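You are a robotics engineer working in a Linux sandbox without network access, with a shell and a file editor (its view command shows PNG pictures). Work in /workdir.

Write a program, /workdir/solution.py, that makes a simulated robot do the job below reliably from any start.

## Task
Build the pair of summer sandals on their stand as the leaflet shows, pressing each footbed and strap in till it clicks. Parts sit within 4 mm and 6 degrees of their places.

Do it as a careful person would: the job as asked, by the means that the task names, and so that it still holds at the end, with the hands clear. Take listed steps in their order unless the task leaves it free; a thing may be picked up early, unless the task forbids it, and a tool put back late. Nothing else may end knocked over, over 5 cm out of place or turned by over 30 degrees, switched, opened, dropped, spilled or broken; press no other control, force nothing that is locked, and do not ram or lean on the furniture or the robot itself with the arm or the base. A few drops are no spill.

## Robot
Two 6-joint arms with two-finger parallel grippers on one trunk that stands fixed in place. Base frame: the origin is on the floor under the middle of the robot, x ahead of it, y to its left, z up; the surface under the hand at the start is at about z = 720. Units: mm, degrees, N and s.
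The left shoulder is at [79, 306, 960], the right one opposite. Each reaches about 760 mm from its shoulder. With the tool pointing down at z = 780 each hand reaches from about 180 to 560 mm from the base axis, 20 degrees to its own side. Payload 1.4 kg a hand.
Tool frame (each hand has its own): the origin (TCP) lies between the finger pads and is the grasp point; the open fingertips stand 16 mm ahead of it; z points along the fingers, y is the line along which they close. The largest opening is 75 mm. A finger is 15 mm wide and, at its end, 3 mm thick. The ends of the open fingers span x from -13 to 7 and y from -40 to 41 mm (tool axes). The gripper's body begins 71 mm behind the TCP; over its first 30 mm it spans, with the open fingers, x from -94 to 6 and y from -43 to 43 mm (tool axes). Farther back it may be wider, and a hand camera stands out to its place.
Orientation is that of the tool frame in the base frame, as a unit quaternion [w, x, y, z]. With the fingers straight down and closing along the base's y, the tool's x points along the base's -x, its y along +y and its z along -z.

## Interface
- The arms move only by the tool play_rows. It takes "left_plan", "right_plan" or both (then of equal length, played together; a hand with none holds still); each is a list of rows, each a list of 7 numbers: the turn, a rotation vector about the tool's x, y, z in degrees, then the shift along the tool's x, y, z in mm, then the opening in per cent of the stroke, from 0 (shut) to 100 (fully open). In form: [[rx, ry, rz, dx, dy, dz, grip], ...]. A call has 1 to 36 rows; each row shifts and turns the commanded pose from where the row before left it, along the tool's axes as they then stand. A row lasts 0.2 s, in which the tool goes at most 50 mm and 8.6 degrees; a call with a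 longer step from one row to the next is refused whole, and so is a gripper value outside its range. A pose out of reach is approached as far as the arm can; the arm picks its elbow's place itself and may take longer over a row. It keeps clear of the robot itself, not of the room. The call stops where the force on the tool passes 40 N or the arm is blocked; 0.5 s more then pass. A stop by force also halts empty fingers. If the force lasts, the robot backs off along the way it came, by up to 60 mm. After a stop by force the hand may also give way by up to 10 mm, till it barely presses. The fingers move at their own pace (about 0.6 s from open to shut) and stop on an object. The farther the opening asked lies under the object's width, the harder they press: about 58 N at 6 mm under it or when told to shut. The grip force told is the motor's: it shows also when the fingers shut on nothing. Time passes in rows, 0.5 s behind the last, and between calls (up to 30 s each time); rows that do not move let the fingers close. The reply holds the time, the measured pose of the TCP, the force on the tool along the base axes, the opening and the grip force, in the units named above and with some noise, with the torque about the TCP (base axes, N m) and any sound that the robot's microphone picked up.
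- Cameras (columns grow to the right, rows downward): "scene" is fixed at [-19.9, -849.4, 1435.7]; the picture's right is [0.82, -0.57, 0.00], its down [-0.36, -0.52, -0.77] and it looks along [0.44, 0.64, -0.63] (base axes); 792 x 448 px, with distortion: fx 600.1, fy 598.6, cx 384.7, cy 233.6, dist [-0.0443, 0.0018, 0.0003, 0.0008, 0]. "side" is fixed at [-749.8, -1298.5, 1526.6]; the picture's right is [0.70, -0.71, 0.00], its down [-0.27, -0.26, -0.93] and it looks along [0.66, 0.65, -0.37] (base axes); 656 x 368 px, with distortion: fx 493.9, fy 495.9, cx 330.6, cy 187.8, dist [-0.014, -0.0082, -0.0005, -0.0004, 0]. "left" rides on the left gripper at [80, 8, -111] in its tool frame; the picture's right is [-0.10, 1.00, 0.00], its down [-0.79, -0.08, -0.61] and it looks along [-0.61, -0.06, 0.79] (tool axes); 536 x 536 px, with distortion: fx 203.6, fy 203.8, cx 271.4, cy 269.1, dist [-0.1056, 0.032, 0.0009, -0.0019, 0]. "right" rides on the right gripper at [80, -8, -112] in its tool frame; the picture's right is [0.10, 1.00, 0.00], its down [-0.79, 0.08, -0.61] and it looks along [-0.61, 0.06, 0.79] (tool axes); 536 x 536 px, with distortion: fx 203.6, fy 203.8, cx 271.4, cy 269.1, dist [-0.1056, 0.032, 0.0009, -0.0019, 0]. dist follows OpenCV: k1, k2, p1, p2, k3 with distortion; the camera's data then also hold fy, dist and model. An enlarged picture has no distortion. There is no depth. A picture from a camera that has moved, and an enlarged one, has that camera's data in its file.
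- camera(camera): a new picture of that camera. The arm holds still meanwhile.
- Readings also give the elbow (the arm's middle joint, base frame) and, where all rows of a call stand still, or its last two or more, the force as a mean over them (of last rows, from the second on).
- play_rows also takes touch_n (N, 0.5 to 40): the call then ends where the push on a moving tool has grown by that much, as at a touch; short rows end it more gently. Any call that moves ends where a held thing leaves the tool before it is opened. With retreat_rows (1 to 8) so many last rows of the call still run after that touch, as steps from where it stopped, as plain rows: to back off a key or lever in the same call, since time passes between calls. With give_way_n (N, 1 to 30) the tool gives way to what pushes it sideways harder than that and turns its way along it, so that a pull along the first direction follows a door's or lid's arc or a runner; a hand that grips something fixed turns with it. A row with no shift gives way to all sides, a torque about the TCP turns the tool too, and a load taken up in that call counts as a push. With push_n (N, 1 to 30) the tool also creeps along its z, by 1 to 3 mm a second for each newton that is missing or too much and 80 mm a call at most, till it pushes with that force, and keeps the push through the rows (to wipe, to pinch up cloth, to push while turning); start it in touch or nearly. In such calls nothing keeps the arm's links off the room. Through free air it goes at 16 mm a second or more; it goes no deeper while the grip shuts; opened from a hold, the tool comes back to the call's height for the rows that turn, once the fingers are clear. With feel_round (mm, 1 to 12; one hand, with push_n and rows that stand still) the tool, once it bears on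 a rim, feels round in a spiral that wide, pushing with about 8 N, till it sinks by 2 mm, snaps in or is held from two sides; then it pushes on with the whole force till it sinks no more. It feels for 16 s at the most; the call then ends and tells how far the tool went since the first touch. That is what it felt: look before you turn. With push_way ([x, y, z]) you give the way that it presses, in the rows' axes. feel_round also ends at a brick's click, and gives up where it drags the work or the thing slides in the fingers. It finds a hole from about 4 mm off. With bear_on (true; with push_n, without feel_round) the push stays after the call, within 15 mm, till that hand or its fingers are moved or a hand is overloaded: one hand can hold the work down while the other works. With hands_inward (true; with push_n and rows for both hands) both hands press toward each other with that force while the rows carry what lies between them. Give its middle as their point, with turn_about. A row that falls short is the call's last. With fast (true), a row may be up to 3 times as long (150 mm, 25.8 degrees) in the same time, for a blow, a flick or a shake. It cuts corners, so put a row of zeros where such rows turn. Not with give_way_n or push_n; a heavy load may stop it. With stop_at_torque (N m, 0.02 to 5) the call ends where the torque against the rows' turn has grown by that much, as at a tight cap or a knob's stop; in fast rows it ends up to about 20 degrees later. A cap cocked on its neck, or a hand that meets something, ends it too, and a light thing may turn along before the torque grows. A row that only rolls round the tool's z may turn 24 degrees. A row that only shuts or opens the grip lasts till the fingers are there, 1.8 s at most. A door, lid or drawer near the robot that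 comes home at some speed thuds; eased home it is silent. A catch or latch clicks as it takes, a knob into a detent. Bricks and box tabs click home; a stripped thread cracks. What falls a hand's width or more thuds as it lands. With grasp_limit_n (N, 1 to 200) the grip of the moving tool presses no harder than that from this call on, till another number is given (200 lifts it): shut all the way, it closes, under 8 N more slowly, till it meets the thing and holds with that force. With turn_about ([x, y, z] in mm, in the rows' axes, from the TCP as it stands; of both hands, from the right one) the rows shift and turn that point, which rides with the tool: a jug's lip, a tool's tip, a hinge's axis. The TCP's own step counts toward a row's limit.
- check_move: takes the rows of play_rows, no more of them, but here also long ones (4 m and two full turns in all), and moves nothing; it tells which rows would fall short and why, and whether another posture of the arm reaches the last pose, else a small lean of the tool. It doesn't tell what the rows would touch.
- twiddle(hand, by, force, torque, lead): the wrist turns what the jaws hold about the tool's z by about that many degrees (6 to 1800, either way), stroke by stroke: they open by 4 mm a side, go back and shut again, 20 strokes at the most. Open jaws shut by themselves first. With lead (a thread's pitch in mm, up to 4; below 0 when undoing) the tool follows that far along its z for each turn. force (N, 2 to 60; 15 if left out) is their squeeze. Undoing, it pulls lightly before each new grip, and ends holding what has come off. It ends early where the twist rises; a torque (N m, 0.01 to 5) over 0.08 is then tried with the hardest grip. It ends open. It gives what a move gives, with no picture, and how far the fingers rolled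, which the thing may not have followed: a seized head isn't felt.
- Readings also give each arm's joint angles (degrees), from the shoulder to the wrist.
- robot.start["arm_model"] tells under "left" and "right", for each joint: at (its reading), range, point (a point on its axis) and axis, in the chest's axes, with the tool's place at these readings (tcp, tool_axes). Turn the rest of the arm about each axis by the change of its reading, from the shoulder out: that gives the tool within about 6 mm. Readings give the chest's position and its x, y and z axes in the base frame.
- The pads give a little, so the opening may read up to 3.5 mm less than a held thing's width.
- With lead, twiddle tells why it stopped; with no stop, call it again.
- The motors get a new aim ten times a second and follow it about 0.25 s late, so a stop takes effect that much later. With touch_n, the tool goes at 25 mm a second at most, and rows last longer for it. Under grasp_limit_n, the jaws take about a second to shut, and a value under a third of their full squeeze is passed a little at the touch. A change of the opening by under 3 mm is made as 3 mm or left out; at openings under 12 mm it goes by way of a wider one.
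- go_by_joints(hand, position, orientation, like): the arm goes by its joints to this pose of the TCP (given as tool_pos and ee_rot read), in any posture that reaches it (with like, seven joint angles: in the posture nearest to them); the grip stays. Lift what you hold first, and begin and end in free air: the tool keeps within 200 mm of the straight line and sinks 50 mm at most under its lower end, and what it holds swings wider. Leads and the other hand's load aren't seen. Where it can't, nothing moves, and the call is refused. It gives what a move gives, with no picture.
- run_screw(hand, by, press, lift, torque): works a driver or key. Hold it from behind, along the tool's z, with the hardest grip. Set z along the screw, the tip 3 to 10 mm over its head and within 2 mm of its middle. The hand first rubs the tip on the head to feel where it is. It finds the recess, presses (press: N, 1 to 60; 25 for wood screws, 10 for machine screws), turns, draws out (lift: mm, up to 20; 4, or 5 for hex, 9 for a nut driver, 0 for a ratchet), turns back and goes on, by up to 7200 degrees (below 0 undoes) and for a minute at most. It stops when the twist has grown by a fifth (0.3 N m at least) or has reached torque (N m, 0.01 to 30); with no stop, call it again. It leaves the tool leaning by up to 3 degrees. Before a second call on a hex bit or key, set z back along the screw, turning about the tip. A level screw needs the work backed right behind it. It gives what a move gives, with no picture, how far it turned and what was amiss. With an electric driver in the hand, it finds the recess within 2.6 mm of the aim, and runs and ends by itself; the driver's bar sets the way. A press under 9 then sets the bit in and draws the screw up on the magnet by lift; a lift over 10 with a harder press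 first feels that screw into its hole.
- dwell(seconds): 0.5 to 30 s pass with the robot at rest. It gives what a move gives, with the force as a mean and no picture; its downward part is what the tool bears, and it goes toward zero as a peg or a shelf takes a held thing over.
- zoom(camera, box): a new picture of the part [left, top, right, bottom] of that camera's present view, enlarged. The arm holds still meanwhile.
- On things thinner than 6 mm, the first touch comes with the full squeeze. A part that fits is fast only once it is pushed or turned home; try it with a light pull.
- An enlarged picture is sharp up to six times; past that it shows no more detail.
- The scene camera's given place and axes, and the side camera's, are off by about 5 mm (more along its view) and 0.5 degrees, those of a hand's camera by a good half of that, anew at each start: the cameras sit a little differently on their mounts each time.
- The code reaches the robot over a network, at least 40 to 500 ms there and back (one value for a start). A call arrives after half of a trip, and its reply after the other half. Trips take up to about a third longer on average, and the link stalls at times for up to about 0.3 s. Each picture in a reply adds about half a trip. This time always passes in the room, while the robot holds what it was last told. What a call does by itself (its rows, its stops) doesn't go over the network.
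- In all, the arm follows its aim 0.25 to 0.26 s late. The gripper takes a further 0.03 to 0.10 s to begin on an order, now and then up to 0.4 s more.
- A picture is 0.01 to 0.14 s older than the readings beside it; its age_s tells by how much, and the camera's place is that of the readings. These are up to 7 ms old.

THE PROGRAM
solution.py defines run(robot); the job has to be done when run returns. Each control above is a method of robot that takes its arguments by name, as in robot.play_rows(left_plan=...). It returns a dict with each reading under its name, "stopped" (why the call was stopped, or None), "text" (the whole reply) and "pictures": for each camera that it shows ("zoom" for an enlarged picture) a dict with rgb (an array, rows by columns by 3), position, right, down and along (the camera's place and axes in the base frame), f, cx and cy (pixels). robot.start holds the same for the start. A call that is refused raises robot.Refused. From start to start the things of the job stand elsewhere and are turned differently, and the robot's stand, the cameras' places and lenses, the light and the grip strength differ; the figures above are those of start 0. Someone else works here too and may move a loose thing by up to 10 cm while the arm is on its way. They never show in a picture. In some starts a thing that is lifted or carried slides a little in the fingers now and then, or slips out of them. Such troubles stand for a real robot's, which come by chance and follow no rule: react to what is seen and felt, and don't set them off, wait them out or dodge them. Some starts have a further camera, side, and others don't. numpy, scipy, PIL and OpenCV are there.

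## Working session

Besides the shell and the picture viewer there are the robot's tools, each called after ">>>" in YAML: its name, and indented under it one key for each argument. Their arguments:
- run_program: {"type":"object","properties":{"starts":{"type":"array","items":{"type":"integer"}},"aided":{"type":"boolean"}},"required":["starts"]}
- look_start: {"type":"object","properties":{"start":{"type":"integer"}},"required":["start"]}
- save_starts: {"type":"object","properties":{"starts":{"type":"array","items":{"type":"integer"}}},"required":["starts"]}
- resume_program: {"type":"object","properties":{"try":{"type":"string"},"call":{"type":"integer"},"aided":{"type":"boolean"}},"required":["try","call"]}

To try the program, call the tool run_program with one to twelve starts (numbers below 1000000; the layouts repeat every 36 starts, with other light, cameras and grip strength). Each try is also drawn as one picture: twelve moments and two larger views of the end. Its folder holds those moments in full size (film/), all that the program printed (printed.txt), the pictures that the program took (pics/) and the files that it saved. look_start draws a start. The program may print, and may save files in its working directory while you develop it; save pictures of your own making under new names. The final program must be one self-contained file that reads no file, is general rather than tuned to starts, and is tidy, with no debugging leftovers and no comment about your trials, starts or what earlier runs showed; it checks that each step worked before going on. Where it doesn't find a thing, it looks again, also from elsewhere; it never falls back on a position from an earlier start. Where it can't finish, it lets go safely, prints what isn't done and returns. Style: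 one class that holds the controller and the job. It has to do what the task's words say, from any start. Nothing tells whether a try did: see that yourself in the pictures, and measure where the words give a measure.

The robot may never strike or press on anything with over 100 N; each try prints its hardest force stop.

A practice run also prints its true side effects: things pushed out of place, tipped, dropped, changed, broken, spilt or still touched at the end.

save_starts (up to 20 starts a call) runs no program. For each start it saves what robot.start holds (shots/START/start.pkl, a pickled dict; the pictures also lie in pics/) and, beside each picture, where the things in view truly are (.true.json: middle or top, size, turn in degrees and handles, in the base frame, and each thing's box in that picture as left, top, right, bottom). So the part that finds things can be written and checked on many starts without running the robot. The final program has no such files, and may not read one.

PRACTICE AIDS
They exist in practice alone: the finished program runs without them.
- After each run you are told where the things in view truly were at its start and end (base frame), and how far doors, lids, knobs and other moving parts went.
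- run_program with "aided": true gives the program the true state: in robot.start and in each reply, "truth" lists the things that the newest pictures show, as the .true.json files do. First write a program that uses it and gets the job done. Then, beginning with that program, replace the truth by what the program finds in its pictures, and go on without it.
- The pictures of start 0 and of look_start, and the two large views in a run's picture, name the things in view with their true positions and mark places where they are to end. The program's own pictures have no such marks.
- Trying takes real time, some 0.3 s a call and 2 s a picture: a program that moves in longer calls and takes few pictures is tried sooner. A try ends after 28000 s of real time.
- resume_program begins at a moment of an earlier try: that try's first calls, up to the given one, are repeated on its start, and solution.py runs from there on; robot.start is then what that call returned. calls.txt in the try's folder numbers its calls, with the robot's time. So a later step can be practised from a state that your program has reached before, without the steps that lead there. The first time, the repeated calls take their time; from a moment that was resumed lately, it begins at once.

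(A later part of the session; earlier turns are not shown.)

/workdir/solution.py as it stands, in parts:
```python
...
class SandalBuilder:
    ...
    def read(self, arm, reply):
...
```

```bash
cd /workdir; cat dev/exp.py; cat dev/build.sh; wc -l src/*.py; free -m
```

```text
RESUME=None
DROP_RATE[0]=0.25
def experiment(s,robot): s.build()
cd /workdir; cat src/[a-z]_*.py > dev/sol.py; cat dev/sol.py dev/hooks.py dev/exp.py > solution.py
   191 src/a_geometry.py
   227 src/b_shapes.py
   260 src/c_vision.py
   381 src/d_control.py
   245 src/e_seeing.py
   171 src/f_plan.py
   316 src/g_job.py
  1791 total
               total        used        free      shared  buff/cache   available
Mem:            3984         392        3413          13         434        3592
Swap:              0           0           0
```

```bash
cd /workdir; printf 'RESUME=None\nDROP_RATE[0]=0.12\ndef experiment(s,robot): s.build()\n' > dev/exp.py; sh dev/build.sh; python3 -c "import ast;ast.parse(open('solution.py').read())"; rm -rf src_bak6; cp -r src src_bak6; cat dev/hooks.py; df -h /workdir | tail -1
```

```text
# ---- dev hooks
import pickle,time,sys,os,gzip,traceback
np.set_printoptions(precision=1,suppress=True,linewidth=170)
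DROP=[None];DROP_RATE=[0];LOG=[];CALLS=[0];TRUTH=[[]];PICS=[0];ROWS=[];TIME=[0]
class Spy:
    def __init__(s,r): s.r=r;s.start=r.start;s.Refused=r.Refused
    def __getattr__(s,n):
        f=getattr(s.r,n)
        def g(**k):
            if DROP[0] is not None and n=='play_rows':
                key=[a for a in k if 'plan' in a][0];R=k[key]
                if DROP[0][0]<len(R):
                    i,wide=DROP[0];DROP[0]=None;print('   [%d] TEST DROP at row %d of %d'%(CALLS[0]+1,i,len(R)))
                    R=[list(x) for x in R[:i+3]]
                    for x in R[i:]: x[6]=wide
                    g(**{**k,key:R});r=g(**{key:[[0.]*7]});r['stopped']='the held thing left the tool (test)';return r
                DROP[0][0]-=len(R)
            r=f(**k);CALLS[0]+=1;TIME[0]=r.get('t',TIME[0])
            if r.get('pictures'):
                PICS[0]+=1
                if 'truth' in r: TRUTH[0]=r['truth']
            if n=='play_rows':
                h=[h for h in SIDE if h+'_plan' in k][0]
                ROWS.append(dict(call=CALLS[0],hand=h,rows=np.array(k[h+'_plan']),opt={a:b for a,b in k.items() if 'plan' not in a},stopped=r['stopped'],heard=r.get('heard'),**{a[len(h)+1:]:b for a,b in r.items() if a.startswith(h)}))
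            if 'out of reach' in r['text']: print('   [%d] SHORT'%CALLS[0],[l[l.find('(')+1:][:90] for l in r['text'].split('\n') if 'out of reach' in l])
            if r.get('heard') or r['stopped']: print('   [%d]'%CALLS[0],'HEARD %s'%r['heard'] if r.get('heard') else '',(r['stopped'] or '')[:70],[r.get(h+'_ft_force') for h in SIDE if h+'_plan' in k])
            return r
        return g
_picture=picture
def picture(d):
    p=_picture(d);p.data=d;p.call=CALLS[0];p.n=PICS[0]
    if d['rgb'].shape[:2]==MAP_SIZE: cv2.imwrite('ov%d.jpg'%CALLS[0],d['rgb'][...,::-1],[1,95]);p.n=-CALLS[0]
    return p
_fit=fit;CUR=['',{}]
def fit(pic,shape,guess,cov,around,rng):
    r=_fit(pic,shape,guess,cov,around,rng)
    print('   [%d] fit %s q=%.2f n=%d d='%(pic.call,CUR[0],r.quality,r.count),numbers(inv(guess)@r.Z))
    e=visible_edges(pic,shape,r.Z,around)
    LOG.append(dict(call=pic.call,n=pic.n,name=CUR[0],guess=guess,cov=cov,Z=r.Z,q=r.quality,count=r.count,uv=pixels(pic,apply(r.Z,e.points)).astype(np.float32),signed=e.signed,
       cam={k:pic.data[k] for k in('f','cx','cy')},truth=TRUTH[0],**CUR[1]))
    return r
def wrap(name,before=None,after=None):
    f=getattr(SandalBuilder,name)
    def g(s,*a,**k):
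        if before: before(s,*a)
        r=f(s,*a,**k)
        if after: after(s,r,*a)
        return r
    setattr(SandalBuilder,name,g)
def snapshot(s,arm,t):
    return dict(C=s.camera(arm),hand=arm.hand,index=[i for i,x in enumerate(s.things) if x is t],poses=[s.where(x) if s.known(x) else None for x in s.things],arms=[(a.q.copy(),a.opening,s.tool(a),a.mount) for a in s.arms],held=t is not None and hasattr(t.holder,'hand'))
def _l(s,arm,t,*a): CUR[0]=arm.hand[0]+':'+t.name;CUR[1]=snapshot(s,arm,t)
def _f(s,arm): CUR[0]=arm.hand[0]+':fingers';CUR[1]=snapshot(s,arm,None)
def _r(s,view,t,*a): CUR[0]='ov:'+t.name;CUR[1]=snapshot(s,view.arm,t);CUR[1]['C']=view.camera
def truth_name(t):
    w=t['name'].split();return w[-1] if w[-1] in('stand','board') else w[0]+' '+w[-1]
def truth_miss(s,th):
    c=[t for t in TRUTH[0] if truth_name(t)==th.name]
    if not c or not s.known(th): return ''
    P=th.shape.corners.reshape(-1,3);m=apply(s.where(th),(P.min(0)+P.max(0))/2)
    t=min(c,key=lambda t:norm(t['centre']-m));return 'off truth %s'%(m-t['centre'])
def _la(s,r,arm,t,*a):
    if r and t.kind!='board': print('        ',truth_miss(s,t))
wrap('look',_l,_la);wrap('look_at_fingers',_f);wrap('recognise',_r,lambda s,r,v,t,*a:r and print('  FOUND',t.name,s.where(t)[:3,3],truth_miss(s,t)))
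def say(*a): print('[%d t=%d]'%(CALLS[0],TIME[0]),*a)
wrap('overview',lambda s,arm,spot:say('OVERVIEW',arm.hand,spot))
wrap('confirm',lambda s,t:say('CONFIRM',t.name),lambda s,r,t:print('   sure',t.sure))
wrap('locate',lambda s,t:say('LOCATE',t.name))
wrap('back_off',lambda s:say('BACK OFF'))
wrap('take',lambda s,arm,p,h:say('TAKE',arm.hand,p.name,'at',s.where(p)[:3,3],'w',round(h.width,1),'toolz',np.round((s.where(p)@h.T)[:3,2]*10),'cost',round(h.cost,1),'q',s.solve(arm,s.where(p)@h.T)[0].round()))
wrap('put',lambda s,arm,g:say('PUT',arm.hand,arm.load.name,g.seat.side if g.seat else 'REST %s'%g.T[:3,3],'opening',arm.opening,'toolz',np.round((g.T@s.hold_in(arm).T)[:3,2]*10),'cost',round(g.cost,1),'q',s.solve(arm,g.T@s.hold_in(arm).T)[0].round()))
wrap('straighten',lambda s,arm,p,h,o:say('STRAIGHTEN',arm.hand,p.name,np.array(s.misses(p,o))),lambda s,r,arm,p,h,o:print('   now',np.array(s.misses(p,o))))
wrap('recheck',None,lambda s,r,e,p:p.seat and print('   plat',np.array(s.misses(p,p.seat))))
wrap('press',lambda s,p,*a:say('PRESS',p.name,np.array(a[0])),lambda s,r,*a:print('   clicked',r))
wrap('is_in',None,lambda s,r,p,seat,*a:(lambda T:norm(T[:3,3])<30 and (p.seat is None or not r) and print('   is_in',r,numbers(T@turned(z=180*(T[0,0]<0)))))(inv(s.where(seat.parent)@seat.T)@s.where(p)))
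DRNG=np.random.default_rng()
def _route(s,r,arm,T):
    DROP[0]=None
    if r is not None and arm.load is not None and DRNG.random()<DROP_RATE[0]*(1 if arm.load.strap else 0.7):
        DROP[0]=[int(DRNG.integers(len(r))),min(100,(arm.opening+9)/0.75)]
wrap('route',None,_route)
SC=[0]
wrap('settle',lambda *a:SC.__setitem__(0,CALLS[0]),lambda s,r,arm,T,*a:CALLS[0]>SC[0] and print('   settle %.1f%s after %d'%(norm(numbers(inv(s.tool(arm))@T)),'B%d'%arm.force[2] if arm.force[2]>BEARING else '',CALLS[0]-SC[0])))
def _cp(s,*a):
    os.makedirs('cp',exist_ok=True);say('CHECKPOINT')
    with gzip.open('cp/%d.pkl'%CALLS[0],'wb',1) as f: pickle.dump({k:v for k,v in vars(s).items() if k not in('robot','troubles')},f)
wrap('choose',_cp);wrap('advance',lambda s,*a:(setattr(s,'task',a),_cp(s)))
_print=print
OUT=[None]
def print(*a,**k):
    _print(*a,**k)
    if OUT[0] and a and isinstance(a[0],str) and (a[0].startswith(('Trying again','Withdrawing','Stopping','Not done','Both'))): _print('[%d]'%CALLS[0],*a,file=OUT[0])
def run(robot):
    t0=time.process_time();OUT[0]=sys.stdout;sys.stdout=open('log.txt','w',buffering=1)
    if RESUME:
        s=SandalBuilder.__new__(SandalBuilder);vars(s).update(pickle.load(gzip.open(RESUME)));s.robot=Spy(robot);s.troubles=(RuntimeError,robot.Refused);s.survey=lambda:True;CALLS[0]=int(RESUME.split('/')[-1][:-4])
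    else: s=SandalBuilder(Spy(robot))
    try: experiment(s,robot)
    except Exception: traceback.print_exc(file=sys.stdout);_print(traceback.format_exc()[-400:],file=OUT[0])
    import resource;print('calls',CALLS[0],'cpu',round(time.process_time()-t0),'MB',resource.getrusage(0).ru_maxrss//1000)
    for a in s.arms: print(a.hand,s.state[a.slot])
    pickle.dump(LOG,open('fits.pkl','wb'));pickle.dump(ROWS,open('rows.pkl','wb'));sys.stdout=OUT[0]
/dev/vda        252G   13G   69G  16% /
```

```bash
cd /workdir; cat src/a_geometry.py src/b_shapes.py
```

```text
"""Builds a pair of summer sandals on their stand with two arms and their hand cameras."""
from contextlib import suppress
from functools import lru_cache
from itertools import chain, islice, permutations, product, tee
from types import SimpleNamespace as Record

import cv2
import numpy as np
from scipy.spatial.transform import Rotation

# ----------------------------------------------------------------------------- poses (mm, degrees)


def pose(turn=(0, 0, 0), shift=(0, 0, 0)):
    """The 4 x 4 pose of a rotation vector and a shift; both may be stacks."""
    turn, shift = np.broadcast_arrays(np.asarray(turn, float), np.asarray(shift, float))
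    T = np.zeros(turn.shape[:-1] + (4, 4))
    matrices = Rotation.from_rotvec(np.radians(turn).reshape(-1, 3)).as_matrix()
    T[..., :3, :3] = matrices.reshape(turn.shape + (3,))
    T[..., :3, 3] = shift
    T[..., 3, 3] = 1
    return T


def at(x=0, y=0, z=0):
    return pose(shift=np.stack(np.broadcast_arrays(x, y, z), -1))


def turned(x=0, y=0, z=0):
    return pose(np.stack(np.broadcast_arrays(x, y, z), -1))


def step(v):
    """The pose of six numbers, the turn first."""
    v = np.asarray(v, float)
    return pose(v[..., :3], v[..., 3:])


def numbers(T):
    """The reverse of step."""
    turn = Rotation.from_matrix(T[..., :3, :3].reshape(-1, 3, 3)).as_rotvec(degrees=True)
    return np.concatenate([turn.reshape(T.shape[:-2] + (3,)), T[..., :3, 3]], -1)


inv = np.linalg.inv
norm = np.linalg.norm


def apply(T, points):
    return np.asarray(points, float) @ np.swapaxes(T[..., :3, :3], -1, -2) + (
        T[..., None, :3, 3] if T.ndim > 2 else T[:3, 3])


def unit(v):
    return v / (norm(v, axis=-1, keepdims=True) + 1e-12)


def between(A, B, parts):
    """Poses on the straight way from A to B, at these fractions of it."""
    return A @ step(np.multiply.outer(parts, numbers(inv(A) @ B)))


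def apart(A, B):
    """The angle and the distance between two poses."""
    v = numbers(inv(A) @ B)
    return norm(v[..., :3], axis=-1), norm(v[..., 3:], axis=-1)


# ----------------------------------------------------------------------------- the arms

SIDE = {"left": 1, "right": -1}
JOINT_LOW = np.array([-148, -88, 2, -88, 2, -118.0])
JOINT_HIGH = np.array([173, 118, 175, 88, 178, 118.0])
UPPER_ARM, FOREARM = 264, np.hypot(245, 60)
FLANGE = pose((0, 180, 0), (-44, 0, -166.3))


def links(hand, q):
    """The frames of the six links and of the tool at the joint angles q (the shoulder's first)."""
    s, q = SIDE[hand], np.moveaxis(np.asarray(q, float), -1, 0)
    frames = [at(60, 300 * s, 960) @ turned(z=-s * q[0])]
    for link in (at(20) @ turned(y=q[1]), at(z=264) @ turned(y=q[2] - 90), at(245, 0, 60) @ turned(y=q[3] - 90),
                 at(z=-74) @ turned(x=s * (q[4] - 90)), turned(z=s * q[5]), FLANGE):
        frames.append(frames[-1] @ link)
    return frames


def joints(hand, T):
    """The joint angles for tool poses, and the room left to the nearest limit (below 0: out of reach)."""
    s, x, z = SIDE[hand], T[..., :3, 0], T[..., :3, 2]
    wrist = T[..., :3, 3] - 44 * x - 166.3 * z - (60, 300 * s, 960)
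    yaw = np.arctan2(wrist[..., 1], wrist[..., 0])
    c, n = np.cos(yaw), np.sin(yaw)
    z_out, z_side = z[..., 0] * c + z[..., 1] * n, z[..., 1] * c - z[..., 0] * n
    x_out, x_side = x[..., 0] * c + x[..., 1] * n, x[..., 1] * c - x[..., 0] * n
    pitch, swing = np.arctan2(-z_out, -z[..., 2]), np.arcsin(np.clip(z_side, -1, 1))
    out = np.hypot(wrist[..., 0], wrist[..., 1]) - 20 + 74 * np.sin(pitch)
    up = wrist[..., 2] + 74 * np.cos(pitch)
    span = np.hypot(out, up)
    bend = np.arccos(np.clip((span ** 2 - UPPER_ARM ** 2 - FOREARM ** 2) / (2 * UPPER_ARM * FOREARM), -1, 1))
    shoulder = np.arctan2(out, up) - np.arctan2(FOREARM * np.sin(bend), UPPER_ARM + FOREARM * np.cos(bend))
    elbow = bend + np.arctan2(60, 245)
    roll = np.arctan2(-x_side * np.cos(swing) - (x_out * np.sin(pitch) + x[..., 2] * np.cos(pitch)) * np.sin(swing),
                      x[..., 2] * np.sin(pitch) - x_out * np.cos(pitch))
    q = np.degrees(np.stack([-s * yaw, shoulder, elbow, (pitch - shoulder - elbow) % (2 * np.pi) - np.pi,
                             np.pi / 2 + s * swing, s * roll], -1))
    return q, np.minimum(np.minimum(q - JOINT_LOW, JOINT_HIGH - q).min(-1), (UPPER_ARM + FOREARM - span) / 1.5)


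# ----------------------------------------------------------------------------- shapes, made of six-sided cells

FELT, TABLE, WOOD, PRINT, CORK, SOLE, TAN, BRASS, SHINE, RED, WHITE, BLUE, GREY, OTHER = range(14)
FACES = np.array([[0, 1, 2, 3], [4, 5, 6, 7], [0, 1, 5, 4], [1, 2, 6, 5], [2, 3, 7, 6], [3, 0, 4, 7]])


def along_edges(starts, ends, spacing):
    """Evenly spaced points on line segments, and the segments' directions there."""
    starts, ends = starts.reshape(-1, 3), ends.reshape(-1, 3)
    counts = np.round(norm(ends - starts, axis=1) / spacing + 0.2).astype(int)
    index = np.repeat(np.arange(len(counts)), counts)
    parts = (np.arange(len(index)) - np.repeat(np.cumsum(counts) - counts, counts) + 0.5) / counts[index]
    return starts[index] + (ends - starts)[index] * parts[:, None], unit(ends - starts)[index]


def loft(sections, material, spacing=None, ribs=False):
    """A solid through a row of quadrilaterals; with a spacing, its edges are looked for in pictures."""
    sections = np.asarray(sections, float)
    corners = np.concatenate([sections[:-1], sections[1:]], 1)
    faces, centres = corners[:, FACES], corners.mean(1)
    normals = unit(np.cross(faces[:, :, 2] - faces[:, :, 0], faces[:, :, 3] - faces[:, :, 1]))
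    normals *= np.sign(((faces.mean(2) - centres[:, None]) * normals).sum(-1))[..., None]
    rings = sections if ribs else sections[[0, -1]]
    points, tangents = along_edges(np.concatenate([sections[:-1], rings]),
                                   np.concatenate([sections[1:], np.roll(rings, 1, 1)]), spacing or 1e9)
    return Record(corners=corners, centres=centres, radii=norm(corners - centres[:, None], axis=2).max(1),
                  normals=normals, offsets=(normals * faces.mean(2)).sum(-1), points=points, tangents=tangents,
                  materials=np.full(len(corners), material))


def join(shapes):
    shapes = list(shapes)
    return Record(**{key: np.concatenate([vars(s)[key] for s in shapes]) for key in vars(shapes[0])})


def placed(shape, T):
    normals = shape.normals @ T[:3, :3].T
    return Record(**{**vars(shape), "corners": apply(T, shape.corners), "centres": apply(T, shape.centres),
                     "normals": normals, "offsets": shape.offsets + normals @ T[:3, 3],
                     "points": apply(T, shape.points), "tangents": shape.tangents @ T[:3, :3].T})


def block(x, y, levels, material, spacing=None):
    """An upright block about (x, y); each level gives a height and the half sizes there."""
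    signs = ((-1, -1), (1, -1), (1, 1), (-1, 1))
    return loft([[(x + i * a, y + j * b, z) for i, j in signs] for z, a, b in levels], material, spacing)


def resting(shape, turn):
    """The pose in which a shape that is turned like this just touches z = 0."""
    return at(z=-apply(turn, shape.corners)[..., 2].min()) @ turn


def cast(shape, rays):
    """Depth, material and normal where rays from the origin first meet a shape."""
    i, j = np.nonzero((shape.centres ** 2).sum(1) - (rays @ shape.centres.T) ** 2 < shape.radii ** 2)
    rate = np.einsum("pkj,pj->pk", shape.normals[j], rays[i]) + 1e-12
    depths = shape.offsets[j] / rate
    entries = np.where(rate < 0, depths, -np.inf)
    entry = entries.max(1)
    hits = np.nonzero((entry < np.where(rate > 0, depths, np.inf).min(1)) & (entry > 0))[0]
    hits = hits[np.argsort(-entry[hits])]
    depth, material, normal = np.full(len(rays), 1e4), np.full(len(rays), OTHER), np.zeros((len(rays), 3))
    depth[i[hits]], material[i[hits]] = entry[hits], shape.materials[j[hits]]
    normal[i[hits]] = shape.normals[j[hits], entries[hits].argmax(1)]
    return depth, material, normal


def clearance(shape, points, radii=0.0, enough=20.0):
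    """How far a set of balls stays off a shape."""
    radii = np.broadcast_to(radii, points.shape[:-1]).ravel()
    points = points.reshape(-1, 3)
    room = (radii.max() + enough)
    near = np.nonzero((shape.corners.min(1) < points.max(0) + room).all(1)
                      & (shape.corners.max(1) > points.min(0) - room).all(1))[0]
    centres = shape.centres[near]
    squares = (points ** 2).sum(1)[:, None] - 2 * points @ centres.T + (centres ** 2).sum(1)
    i, j = np.nonzero(squares < (shape.radii[near] + radii[:, None] + enough) ** 2)
    gaps = (np.einsum("pkj,pj->pk", shape.normals[near[j]], points[i]) - shape.offsets[near[j]]).max(1)
    gaps = np.maximum(gaps, np.sqrt(np.abs(squares[i, j])) - shape.radii[near[j]])
    return (gaps - radii[i]).min(initial=enough)


# The sole of the right sandal from heel to toe: y, x of its inner side, x of its outer side.
SOLE_OUTLINE = np.array([
    (-117.4, -7.9, 10.8), (-111.3, -18.3, 20.1), (-105.5, -23.1, 24.8), (-95, -27.5, 29.3), (-83, -29.6, 31.0),
    (-60, -26.0, 30.2), (-40, -23.1, 29.7), (-24, -21.9, 29.7), (-12, -23.6, 30.6), (5, -29.2, 33.5),
    (20, -35.2, 36.9), (33, -40.7, 40.4), (42, -43.0, 41.0), (60, -45.1, 38.9), (78, -47.7, 35.9),
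    (89.6, -45.5, 29.2), (99.5, -42.1, 21.7), (109.7, -35.3, 9.6), (115.5, -27.1, -0.8), (117.3, -21.9, -5.6)])
PINS = ((30.7, -83.5), (101, -83.5), (36.5, -107), (96, -107), (16.5, 97.5), (96, 98.7))
TABLE_Z, FELT_Z = 720, 729
STAND_TOP, SANDAL_OFFSET = 14, 65
PLATFORM_TOP, RECESS_FLOOR, SOCKET_TOP, SOCKET_FLOOR = 24, 20, 20.2, 6
FOOTBED_TOP, FOOTBED_INSET = 12, 4
TANG, STRAP_WIDTH, STRAP_WALL = 17.0, 19.9, 2.6
# For each strap: the x and y of its middle in the right sandal, half its span, and its arch's height.
STRAPS = {
    "red": Record(x=-6.55, y=81.15, half=46.75, rise=33.5, material=RED),
    "white": Record(x=-0.75, y=38.95, half=48.75, rise=50.3, material=WHITE),
    "blue": Record(x=2.9, y=-7.3, half=38.15, rise=71.0, material=BLUE)}
# A finger from its tip to its root: z, x of its front and back edges, y of its inner and outer faces.
FINGER = np.array([(16, 6, -3.7, 0, 2.5), (14.8, 6, -7, 0, 3.1), (-11, 6.5, -29, 0.7, 7.3),
                   (-26, 6.7, -42, 1.6, 13.2), (-38, 6, -54, 1.5, 17), (-48, 6, -72, 1.7, 20),
                   (-55, 6, -90, 2, 22), (-71, 6, -94, 2, 24)])


def sole_ring(mirror, inset, z):
    """The sole's outline, drawn in by inset: up its outer side and down its inner side."""
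    y, inner, outer = SOLE_OUTLINE.T
    ring = np.concatenate([np.c_[outer, y], np.c_[inner, y][::-1]])
    normals = unit(np.roll(ring, -1, 0) - ring) @ [[0, -1], [1, 0]]
    mitres = normals + np.roll(normals, 1, 0)
    ring = ring - inset * mitres / (mitres * normals).sum(1, keepdims=True)
    return np.c_[ring * (mirror, 1), np.full(len(ring), z)]


def sole_slab(mirror, lower, upper, material, spacing=None):
    """A layer in the sole's shape; lower and upper give the inset and the height of its faces."""
    low, high, n = sole_ring(mirror, *lower), sole_ring(mirror, *upper), len(SOLE_OUTLINE)
    return loft(np.stack([low[:n], high[:n], high[::-1][:n], low[::-1][:n]], 1), material, spacing)


def top_edges(shape):
    """The shape with only the edges on its top to be looked for."""
    on_top = shape.points[:, 2] > shape.corners[..., 2].max() - 0.01
    return Record(**{**vars(shape), "points": shape.points[on_top], "tangents": shape.tangents[on_top]})


def stand_shape():
    shapes = [block(0, 0, [(0, 131, 131), (STAND_TOP - 1.2, 131, 131)], WOOD, 9),
              block(0, 0, [(STAND_TOP - 1.2, 131, 131), (STAND_TOP, 129.8, 129.8)], WOOD)]
    for mirror in (1, -1):
        mark = top_edges(sole_slab(mirror, (0, STAND_TOP - 0.5), (0, STAND_TOP + 0.02), PRINT, 9))
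        shapes.append(placed(mark, at(mirror * SANDAL_OFFSET)))
        shapes += [block(mirror * x, y, [(STAND_TOP, 3.7, 3.7), (STAND_TOP + 9, 2.2, 2.2)], BRASS) for x, y in PINS]
    return join(shapes)


def socket_shape():
    """A brass socket; what is looked for is the shiny ring round its mouth, but for the rounded corners."""
    shapes = [block(0, 0, [(2, 5, 10.9), (SOCKET_TOP - 0.4, 5, 10.9)], BRASS)]
    for a, b, top, material in ((5, 10.9, SOCKET_TOP, SHINE), (3.7, 9.65, SOCKET_TOP + 0.02, BRASS)):
        shapes.append(top_edges(block(0, 0, [(SOCKET_TOP - 0.4, a, b), (top, a, b)], material, 5)))
    return join(shapes)


def platform_shape(mirror):
    rim = np.stack([sole_ring(mirror, *corner) for corner in
                    ((-0.2, RECESS_FLOOR), (-0.2, PLATFORM_TOP), (1.4, PLATFORM_TOP), (3.3, RECESS_FLOOR))], 1)
    shapes = [sole_slab(mirror, (-0.2, 0), (-0.2, 4.7), SOLE, 7),
              sole_slab(mirror, (-0.2, 4.7), (-0.2, RECESS_FLOOR), CORK),
              top_edges(loft(np.concatenate([rim, rim[:1]]), CORK, 7))]
    return join(shapes + [placed(socket_shape(), at(mirror * strap.x + end * strap.half, strap.y))
                          for strap in STRAPS.values() for end in (1, -1)])


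def footbed_shape(mirror):
    return join([sole_slab(mirror, (FOOTBED_INSET + 1.3, 0), (FOOTBED_INSET, 1.3), TAN, 5),
                 sole_slab(mirror, (FOOTBED_INSET, 1.3), (FOOTBED_INSET, 10.2), TAN),
                 sole_slab(mirror, (FOOTBED_INSET, 10.2), (FOOTBED_INSET + 1.8, FOOTBED_TOP), TAN, 5)])


def arch(strap, count):
    """Points and outward normals of the middle of a strap's wall; x runs along its span, z up from the tangs."""
    angles = np.linspace(0, np.pi, 2001)
    line = np.c_[strap.half * np.sign(np.cos(angles)) * np.abs(np.cos(angles)) ** 0.8,
                 0 * angles, strap.rise * np.abs(np.sin(angles)) ** 0.8]
    lengths = np.r_[0, np.cumsum(norm(np.diff(line, axis=0), axis=1))]
    index = np.minimum(np.searchsorted(lengths, np.linspace(0, lengths[-1], count)), len(line) - 1)
    return line[index], np.cross((0, 1, 0), unit(np.gradient(line, axis=0)))[index]


def strap_shape(strap):
    line, normals = arch(strap, 25)
    sections = [line + normals * i * STRAP_WALL / 2 + (0, j * STRAP_WIDTH / 2, 0)
                for i, j in ((1, 1), (1, -1), (-1, -1), (-1, 1))]
    levels = [(-TANG, 0.7, 6.8), (1.2 - TANG, 1.35, 7.4), (0, 1.35, 7.4)]
    return join([loft(np.stack(sections, 1), strap.material, 4, ribs=True)]
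                + [block(end * strap.half, 0, levels, BRASS, 2.5) for end in (1, -1)])


def gripper_shape(opening, spacing=None):
    shapes = [block(-44, 0, [(-101, 50, 43), (-71, 50, 43)], GREY)]
    for side in (1, -1):
        sections = np.array([[(x, side * (opening / 2 + y), z) for x, y in
                              ((front, inner), (front, outer), (back, outer), (back, inner))]
                             for z, front, back, inner, outer in FINGER])
        shapes += [loft(sections[:4], GREY, spacing), loft(sections[3:], GREY)]
    return join(shapes)


def board_shape():
    """The felt board with its strap holders; the origin lies on the felt."""
    shapes = [block(0, 0, [(-9, 440, 165), (-0.1, 440, 165)], WOOD, 25), block(0, 0, [(-1, 435, 160), (0, 435, 160)], FELT, 25)]
    for side in (1, -1):
        for end in (1, -1):
            shapes += [block(side * x + end * STRAPS[name].half, -135, [(0, 7, 11), (8, 7, 11)], WOOD)
                       for name, x in (("blue", 255), ("white", 380))]
            shapes.append(block(side * 418, 45 + end * STRAPS["red"].half, [(0, 11, 7), (8, 11, 7)], WOOD))
    return join(shapes)


def heap_shape(places, scale):
    """A dome over these places of the table, for a heap of cloth."""
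    centre, angles = places.mean(0), np.linspace(0, 2 * np.pi, 25)
    ways = np.c_[np.cos(angles), np.sin(angles)]
    directions = unit(places - centre)
    radii = [norm(places - centre, axis=1)[directions @ way > 0.996].max(initial=20) for way in ways]
    profile = scale * np.array([(0.05, 0), (1, 0), (0.8, 70), (0.05, 125)])
    return loft([[(*(centre + part * radius * way), TABLE_Z + z) for part, z in profile]
                 for radius, way in zip(radii, ways)], OTHER)


def limb_balls(hand, q, camera):
    """Balls that cover the arm from the elbow to the gripper's motor, with the camera and its stick."""
    frames = links(hand, q)
    stick = np.linspace((-15, 0, -150), camera, 9)
    groups = ((frames[2], np.linspace((0, 0, 0), (245, 0, 60), 7), 45), (frames[3], [(0, 0, -37), (45, 0, -74)], 40),
              (frames[6], np.linspace((-44, 0, -112), (-44, 0, -166), 4), 33), (frames[6], stick[:-1], 10),
              (frames[6], stick[-1:], 20))
    return (np.concatenate([apply(T, centres) for T, centres, _ in groups], -2),
            np.concatenate([[radius] * len(centres) for _, centres, radius in groups]))


@lru_cache
def gripper_balls(opening):
    """Points over the skin of the gripper, dense at the fingertips, and the room to keep round each."""
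    body, *fingers = gripper_shape(opening).corners
    grid = np.array([(x, y, z) for x in np.linspace(-94, 6, 8) for y in np.linspace(-43, 43, 7) for z in (-71, -101)])
    fingers = np.array(fingers)
    points = np.concatenate([along_edges(fingers[:, :4], fingers[:, 4:], 3.5)[0], fingers[:, :4].reshape(-1, 3), grid,
                             along_edges(fingers[:, :4], np.roll(fingers[:, :4], 1, 1), 9)[0]])
    return points, np.clip(-points[:, 2] / 50, 0, 1.5)


# ----------------------------------------------------------------------------- ways to hold the parts


def hold(T, width, gap, away, cost, skew=np.eye(4)):
    """A tool pose in a part's frame, the width held, the play to open by, and the way that the hand comes from.

    With a skew the hand comes at the part askew, and the part turns square to the fingers as they shut.
    """
    return Record(T=skew @ T, square=T, width=width, opening=width + gap, away=np.array(away, float), cost=cost)


def way_out(T, held):
    """The way, level or straight up, in which the hand leaves a part that it has put down at T."""
    away = T[:3, :3] @ held.away
    return unit(away * ((0, 0, 1) if away[2] > 0.7 else (1, 1, 0)))


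def tip_at(attitude, point, direction):
    """The tool pose of this attitude whose fingertips reach just as far as point, along direction."""
    tips = apply(attitude, [(6, 0, 15.5), (-4.6, 0, 15.5)])
    middle = tips.mean(0)
    return at(*(point - middle - np.asarray(direction) * ((tips - middle) @ direction).max())) @ attitude


def sole_holds(mirror, inset, level, stations):
    """Across a sole's narrow part, with the fingertips level above its underside."""
    holds = []
    for rank, y in enumerate(stations):
        inner, outer = (np.interp([y - 8, y + 8], SOLE_OUTLINE[:, 0], SOLE_OUTLINE[:, k]) for k in (1, 2))
        middle, width = mirror * (inner + outer) / 2, (outer - inner).mean() - 2 * inset
        point = np.array([middle.mean(), y, level])
        for yaw, lean in product((90, -90), range(-21, 57, 7)):
            attitude = turned(z=yaw - np.degrees((middle[1] - middle[0]) / 16)) @ turned(y=180 - lean)
            T, cost = tip_at(attitude, point, (0, 0, -1)), rank + (lean / 25) ** 2
            holds += [hold(T, width, 18, (0, 0, 1), cost), hold(T, width, 9, (0, 0, 1), cost + 2)]
            if lean > 40:
                holds += [hold(T, width, 21, (0, 0, 1), cost + 10 + abs(skew) / 2, at(*point) @ turned(z=skew) @ at(*-point))
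                          for skew in (-16, -9, 9, 16)]
    return holds


def pinch(point, normal, swing, depth):
    """The tool pose that takes a strap's wall by its faces, with the fingertips depth past its middle line."""
    wall = np.eye(4)
    wall[:3, :3] = np.c_[np.cross(normal, (0, 1, 0)), normal, (0, 1, 0)]
    return tip_at(wall @ turned(y=-swing), point + (0, depth, 0) + wall[:3, 0] * 6 * np.tan(np.radians(18 - swing)), (0, 1, 0))


def strap_holds(strap):
    """By the two edges of the crown or from either side by the faces of the wall; in need, at a leg or a tang."""
    holds, (line, normals) = [], arch(strap, 13)
    for half_turn in (turned(), turned(z=180)):
        for k, lean in chain(product([6], range(-45, 46, 15)), product((1, 3, 9, 11), (-30, 0, 30))):
            T = half_turn @ at(*line[k]) @ turned(y=np.degrees(np.arctan2(*normals[k, ::2])))
            holds.append(hold(T @ turned(y=180 - lean) @ at(5, 0, -4), STRAP_WIDTH, 14, T[:3, 2], (lean / 30) ** 2 + 20 * (k != 6)))
        for yaw, lean in product((90, -90), (-25, 0, 25, 50)):
            T = tip_at(turned(z=yaw) @ turned(y=-lean), np.array([strap.half, 0, -3]), (0, 0, 1))
            holds.append(hold(half_turn @ T, STRAP_WALL, 18, (0, 0, -1), 20))
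        for k, flip, swing, depth in product((6, 1, 3, 9, 11), (1, -1), range(-35, 56, 10), (6, 2)):
            holds.append(hold(half_turn @ pinch(line[k], flip * normals[k], swing, depth), STRAP_WALL, 18,
                              -half_turn[:3, 1], 1 + ((swing - 15) / 25) ** 2 + 2 * (depth < 4) + (k != 6)))
    return holds


def askew_pinches(strap):
    """Pinches all along the wall and askew to it, for a strap that has come to lie where it is hard to get at."""
    holds, (line, normals) = [], arch(strap, 13)
    for k, flip, swing in product(range(13), (1, -1), range(-35, 66, 12)):
        T, tangent = pinch(line[k], flip * normals[k], swing, 2), np.cross(normals[k], (0, 1, 0))
        for yaw, roll, half_turn in product((0, -20, 20, -40, 40), (0, -25, 25), (turned(), turned(z=180))):
            skew = half_turn @ at(*line[k]) @ turned(y=yaw) @ pose(roll * tangent) @ at(*-line[k]) @ half_turn
            holds.append(hold(half_turn @ T, STRAP_WALL, 20 + 0.5 * abs(yaw) + 0.4 * abs(roll),
                              -(skew @ half_turn)[:3, 1], 4 + abs(yaw) / 8 + abs(roll) / 5, skew))
    return holds
```

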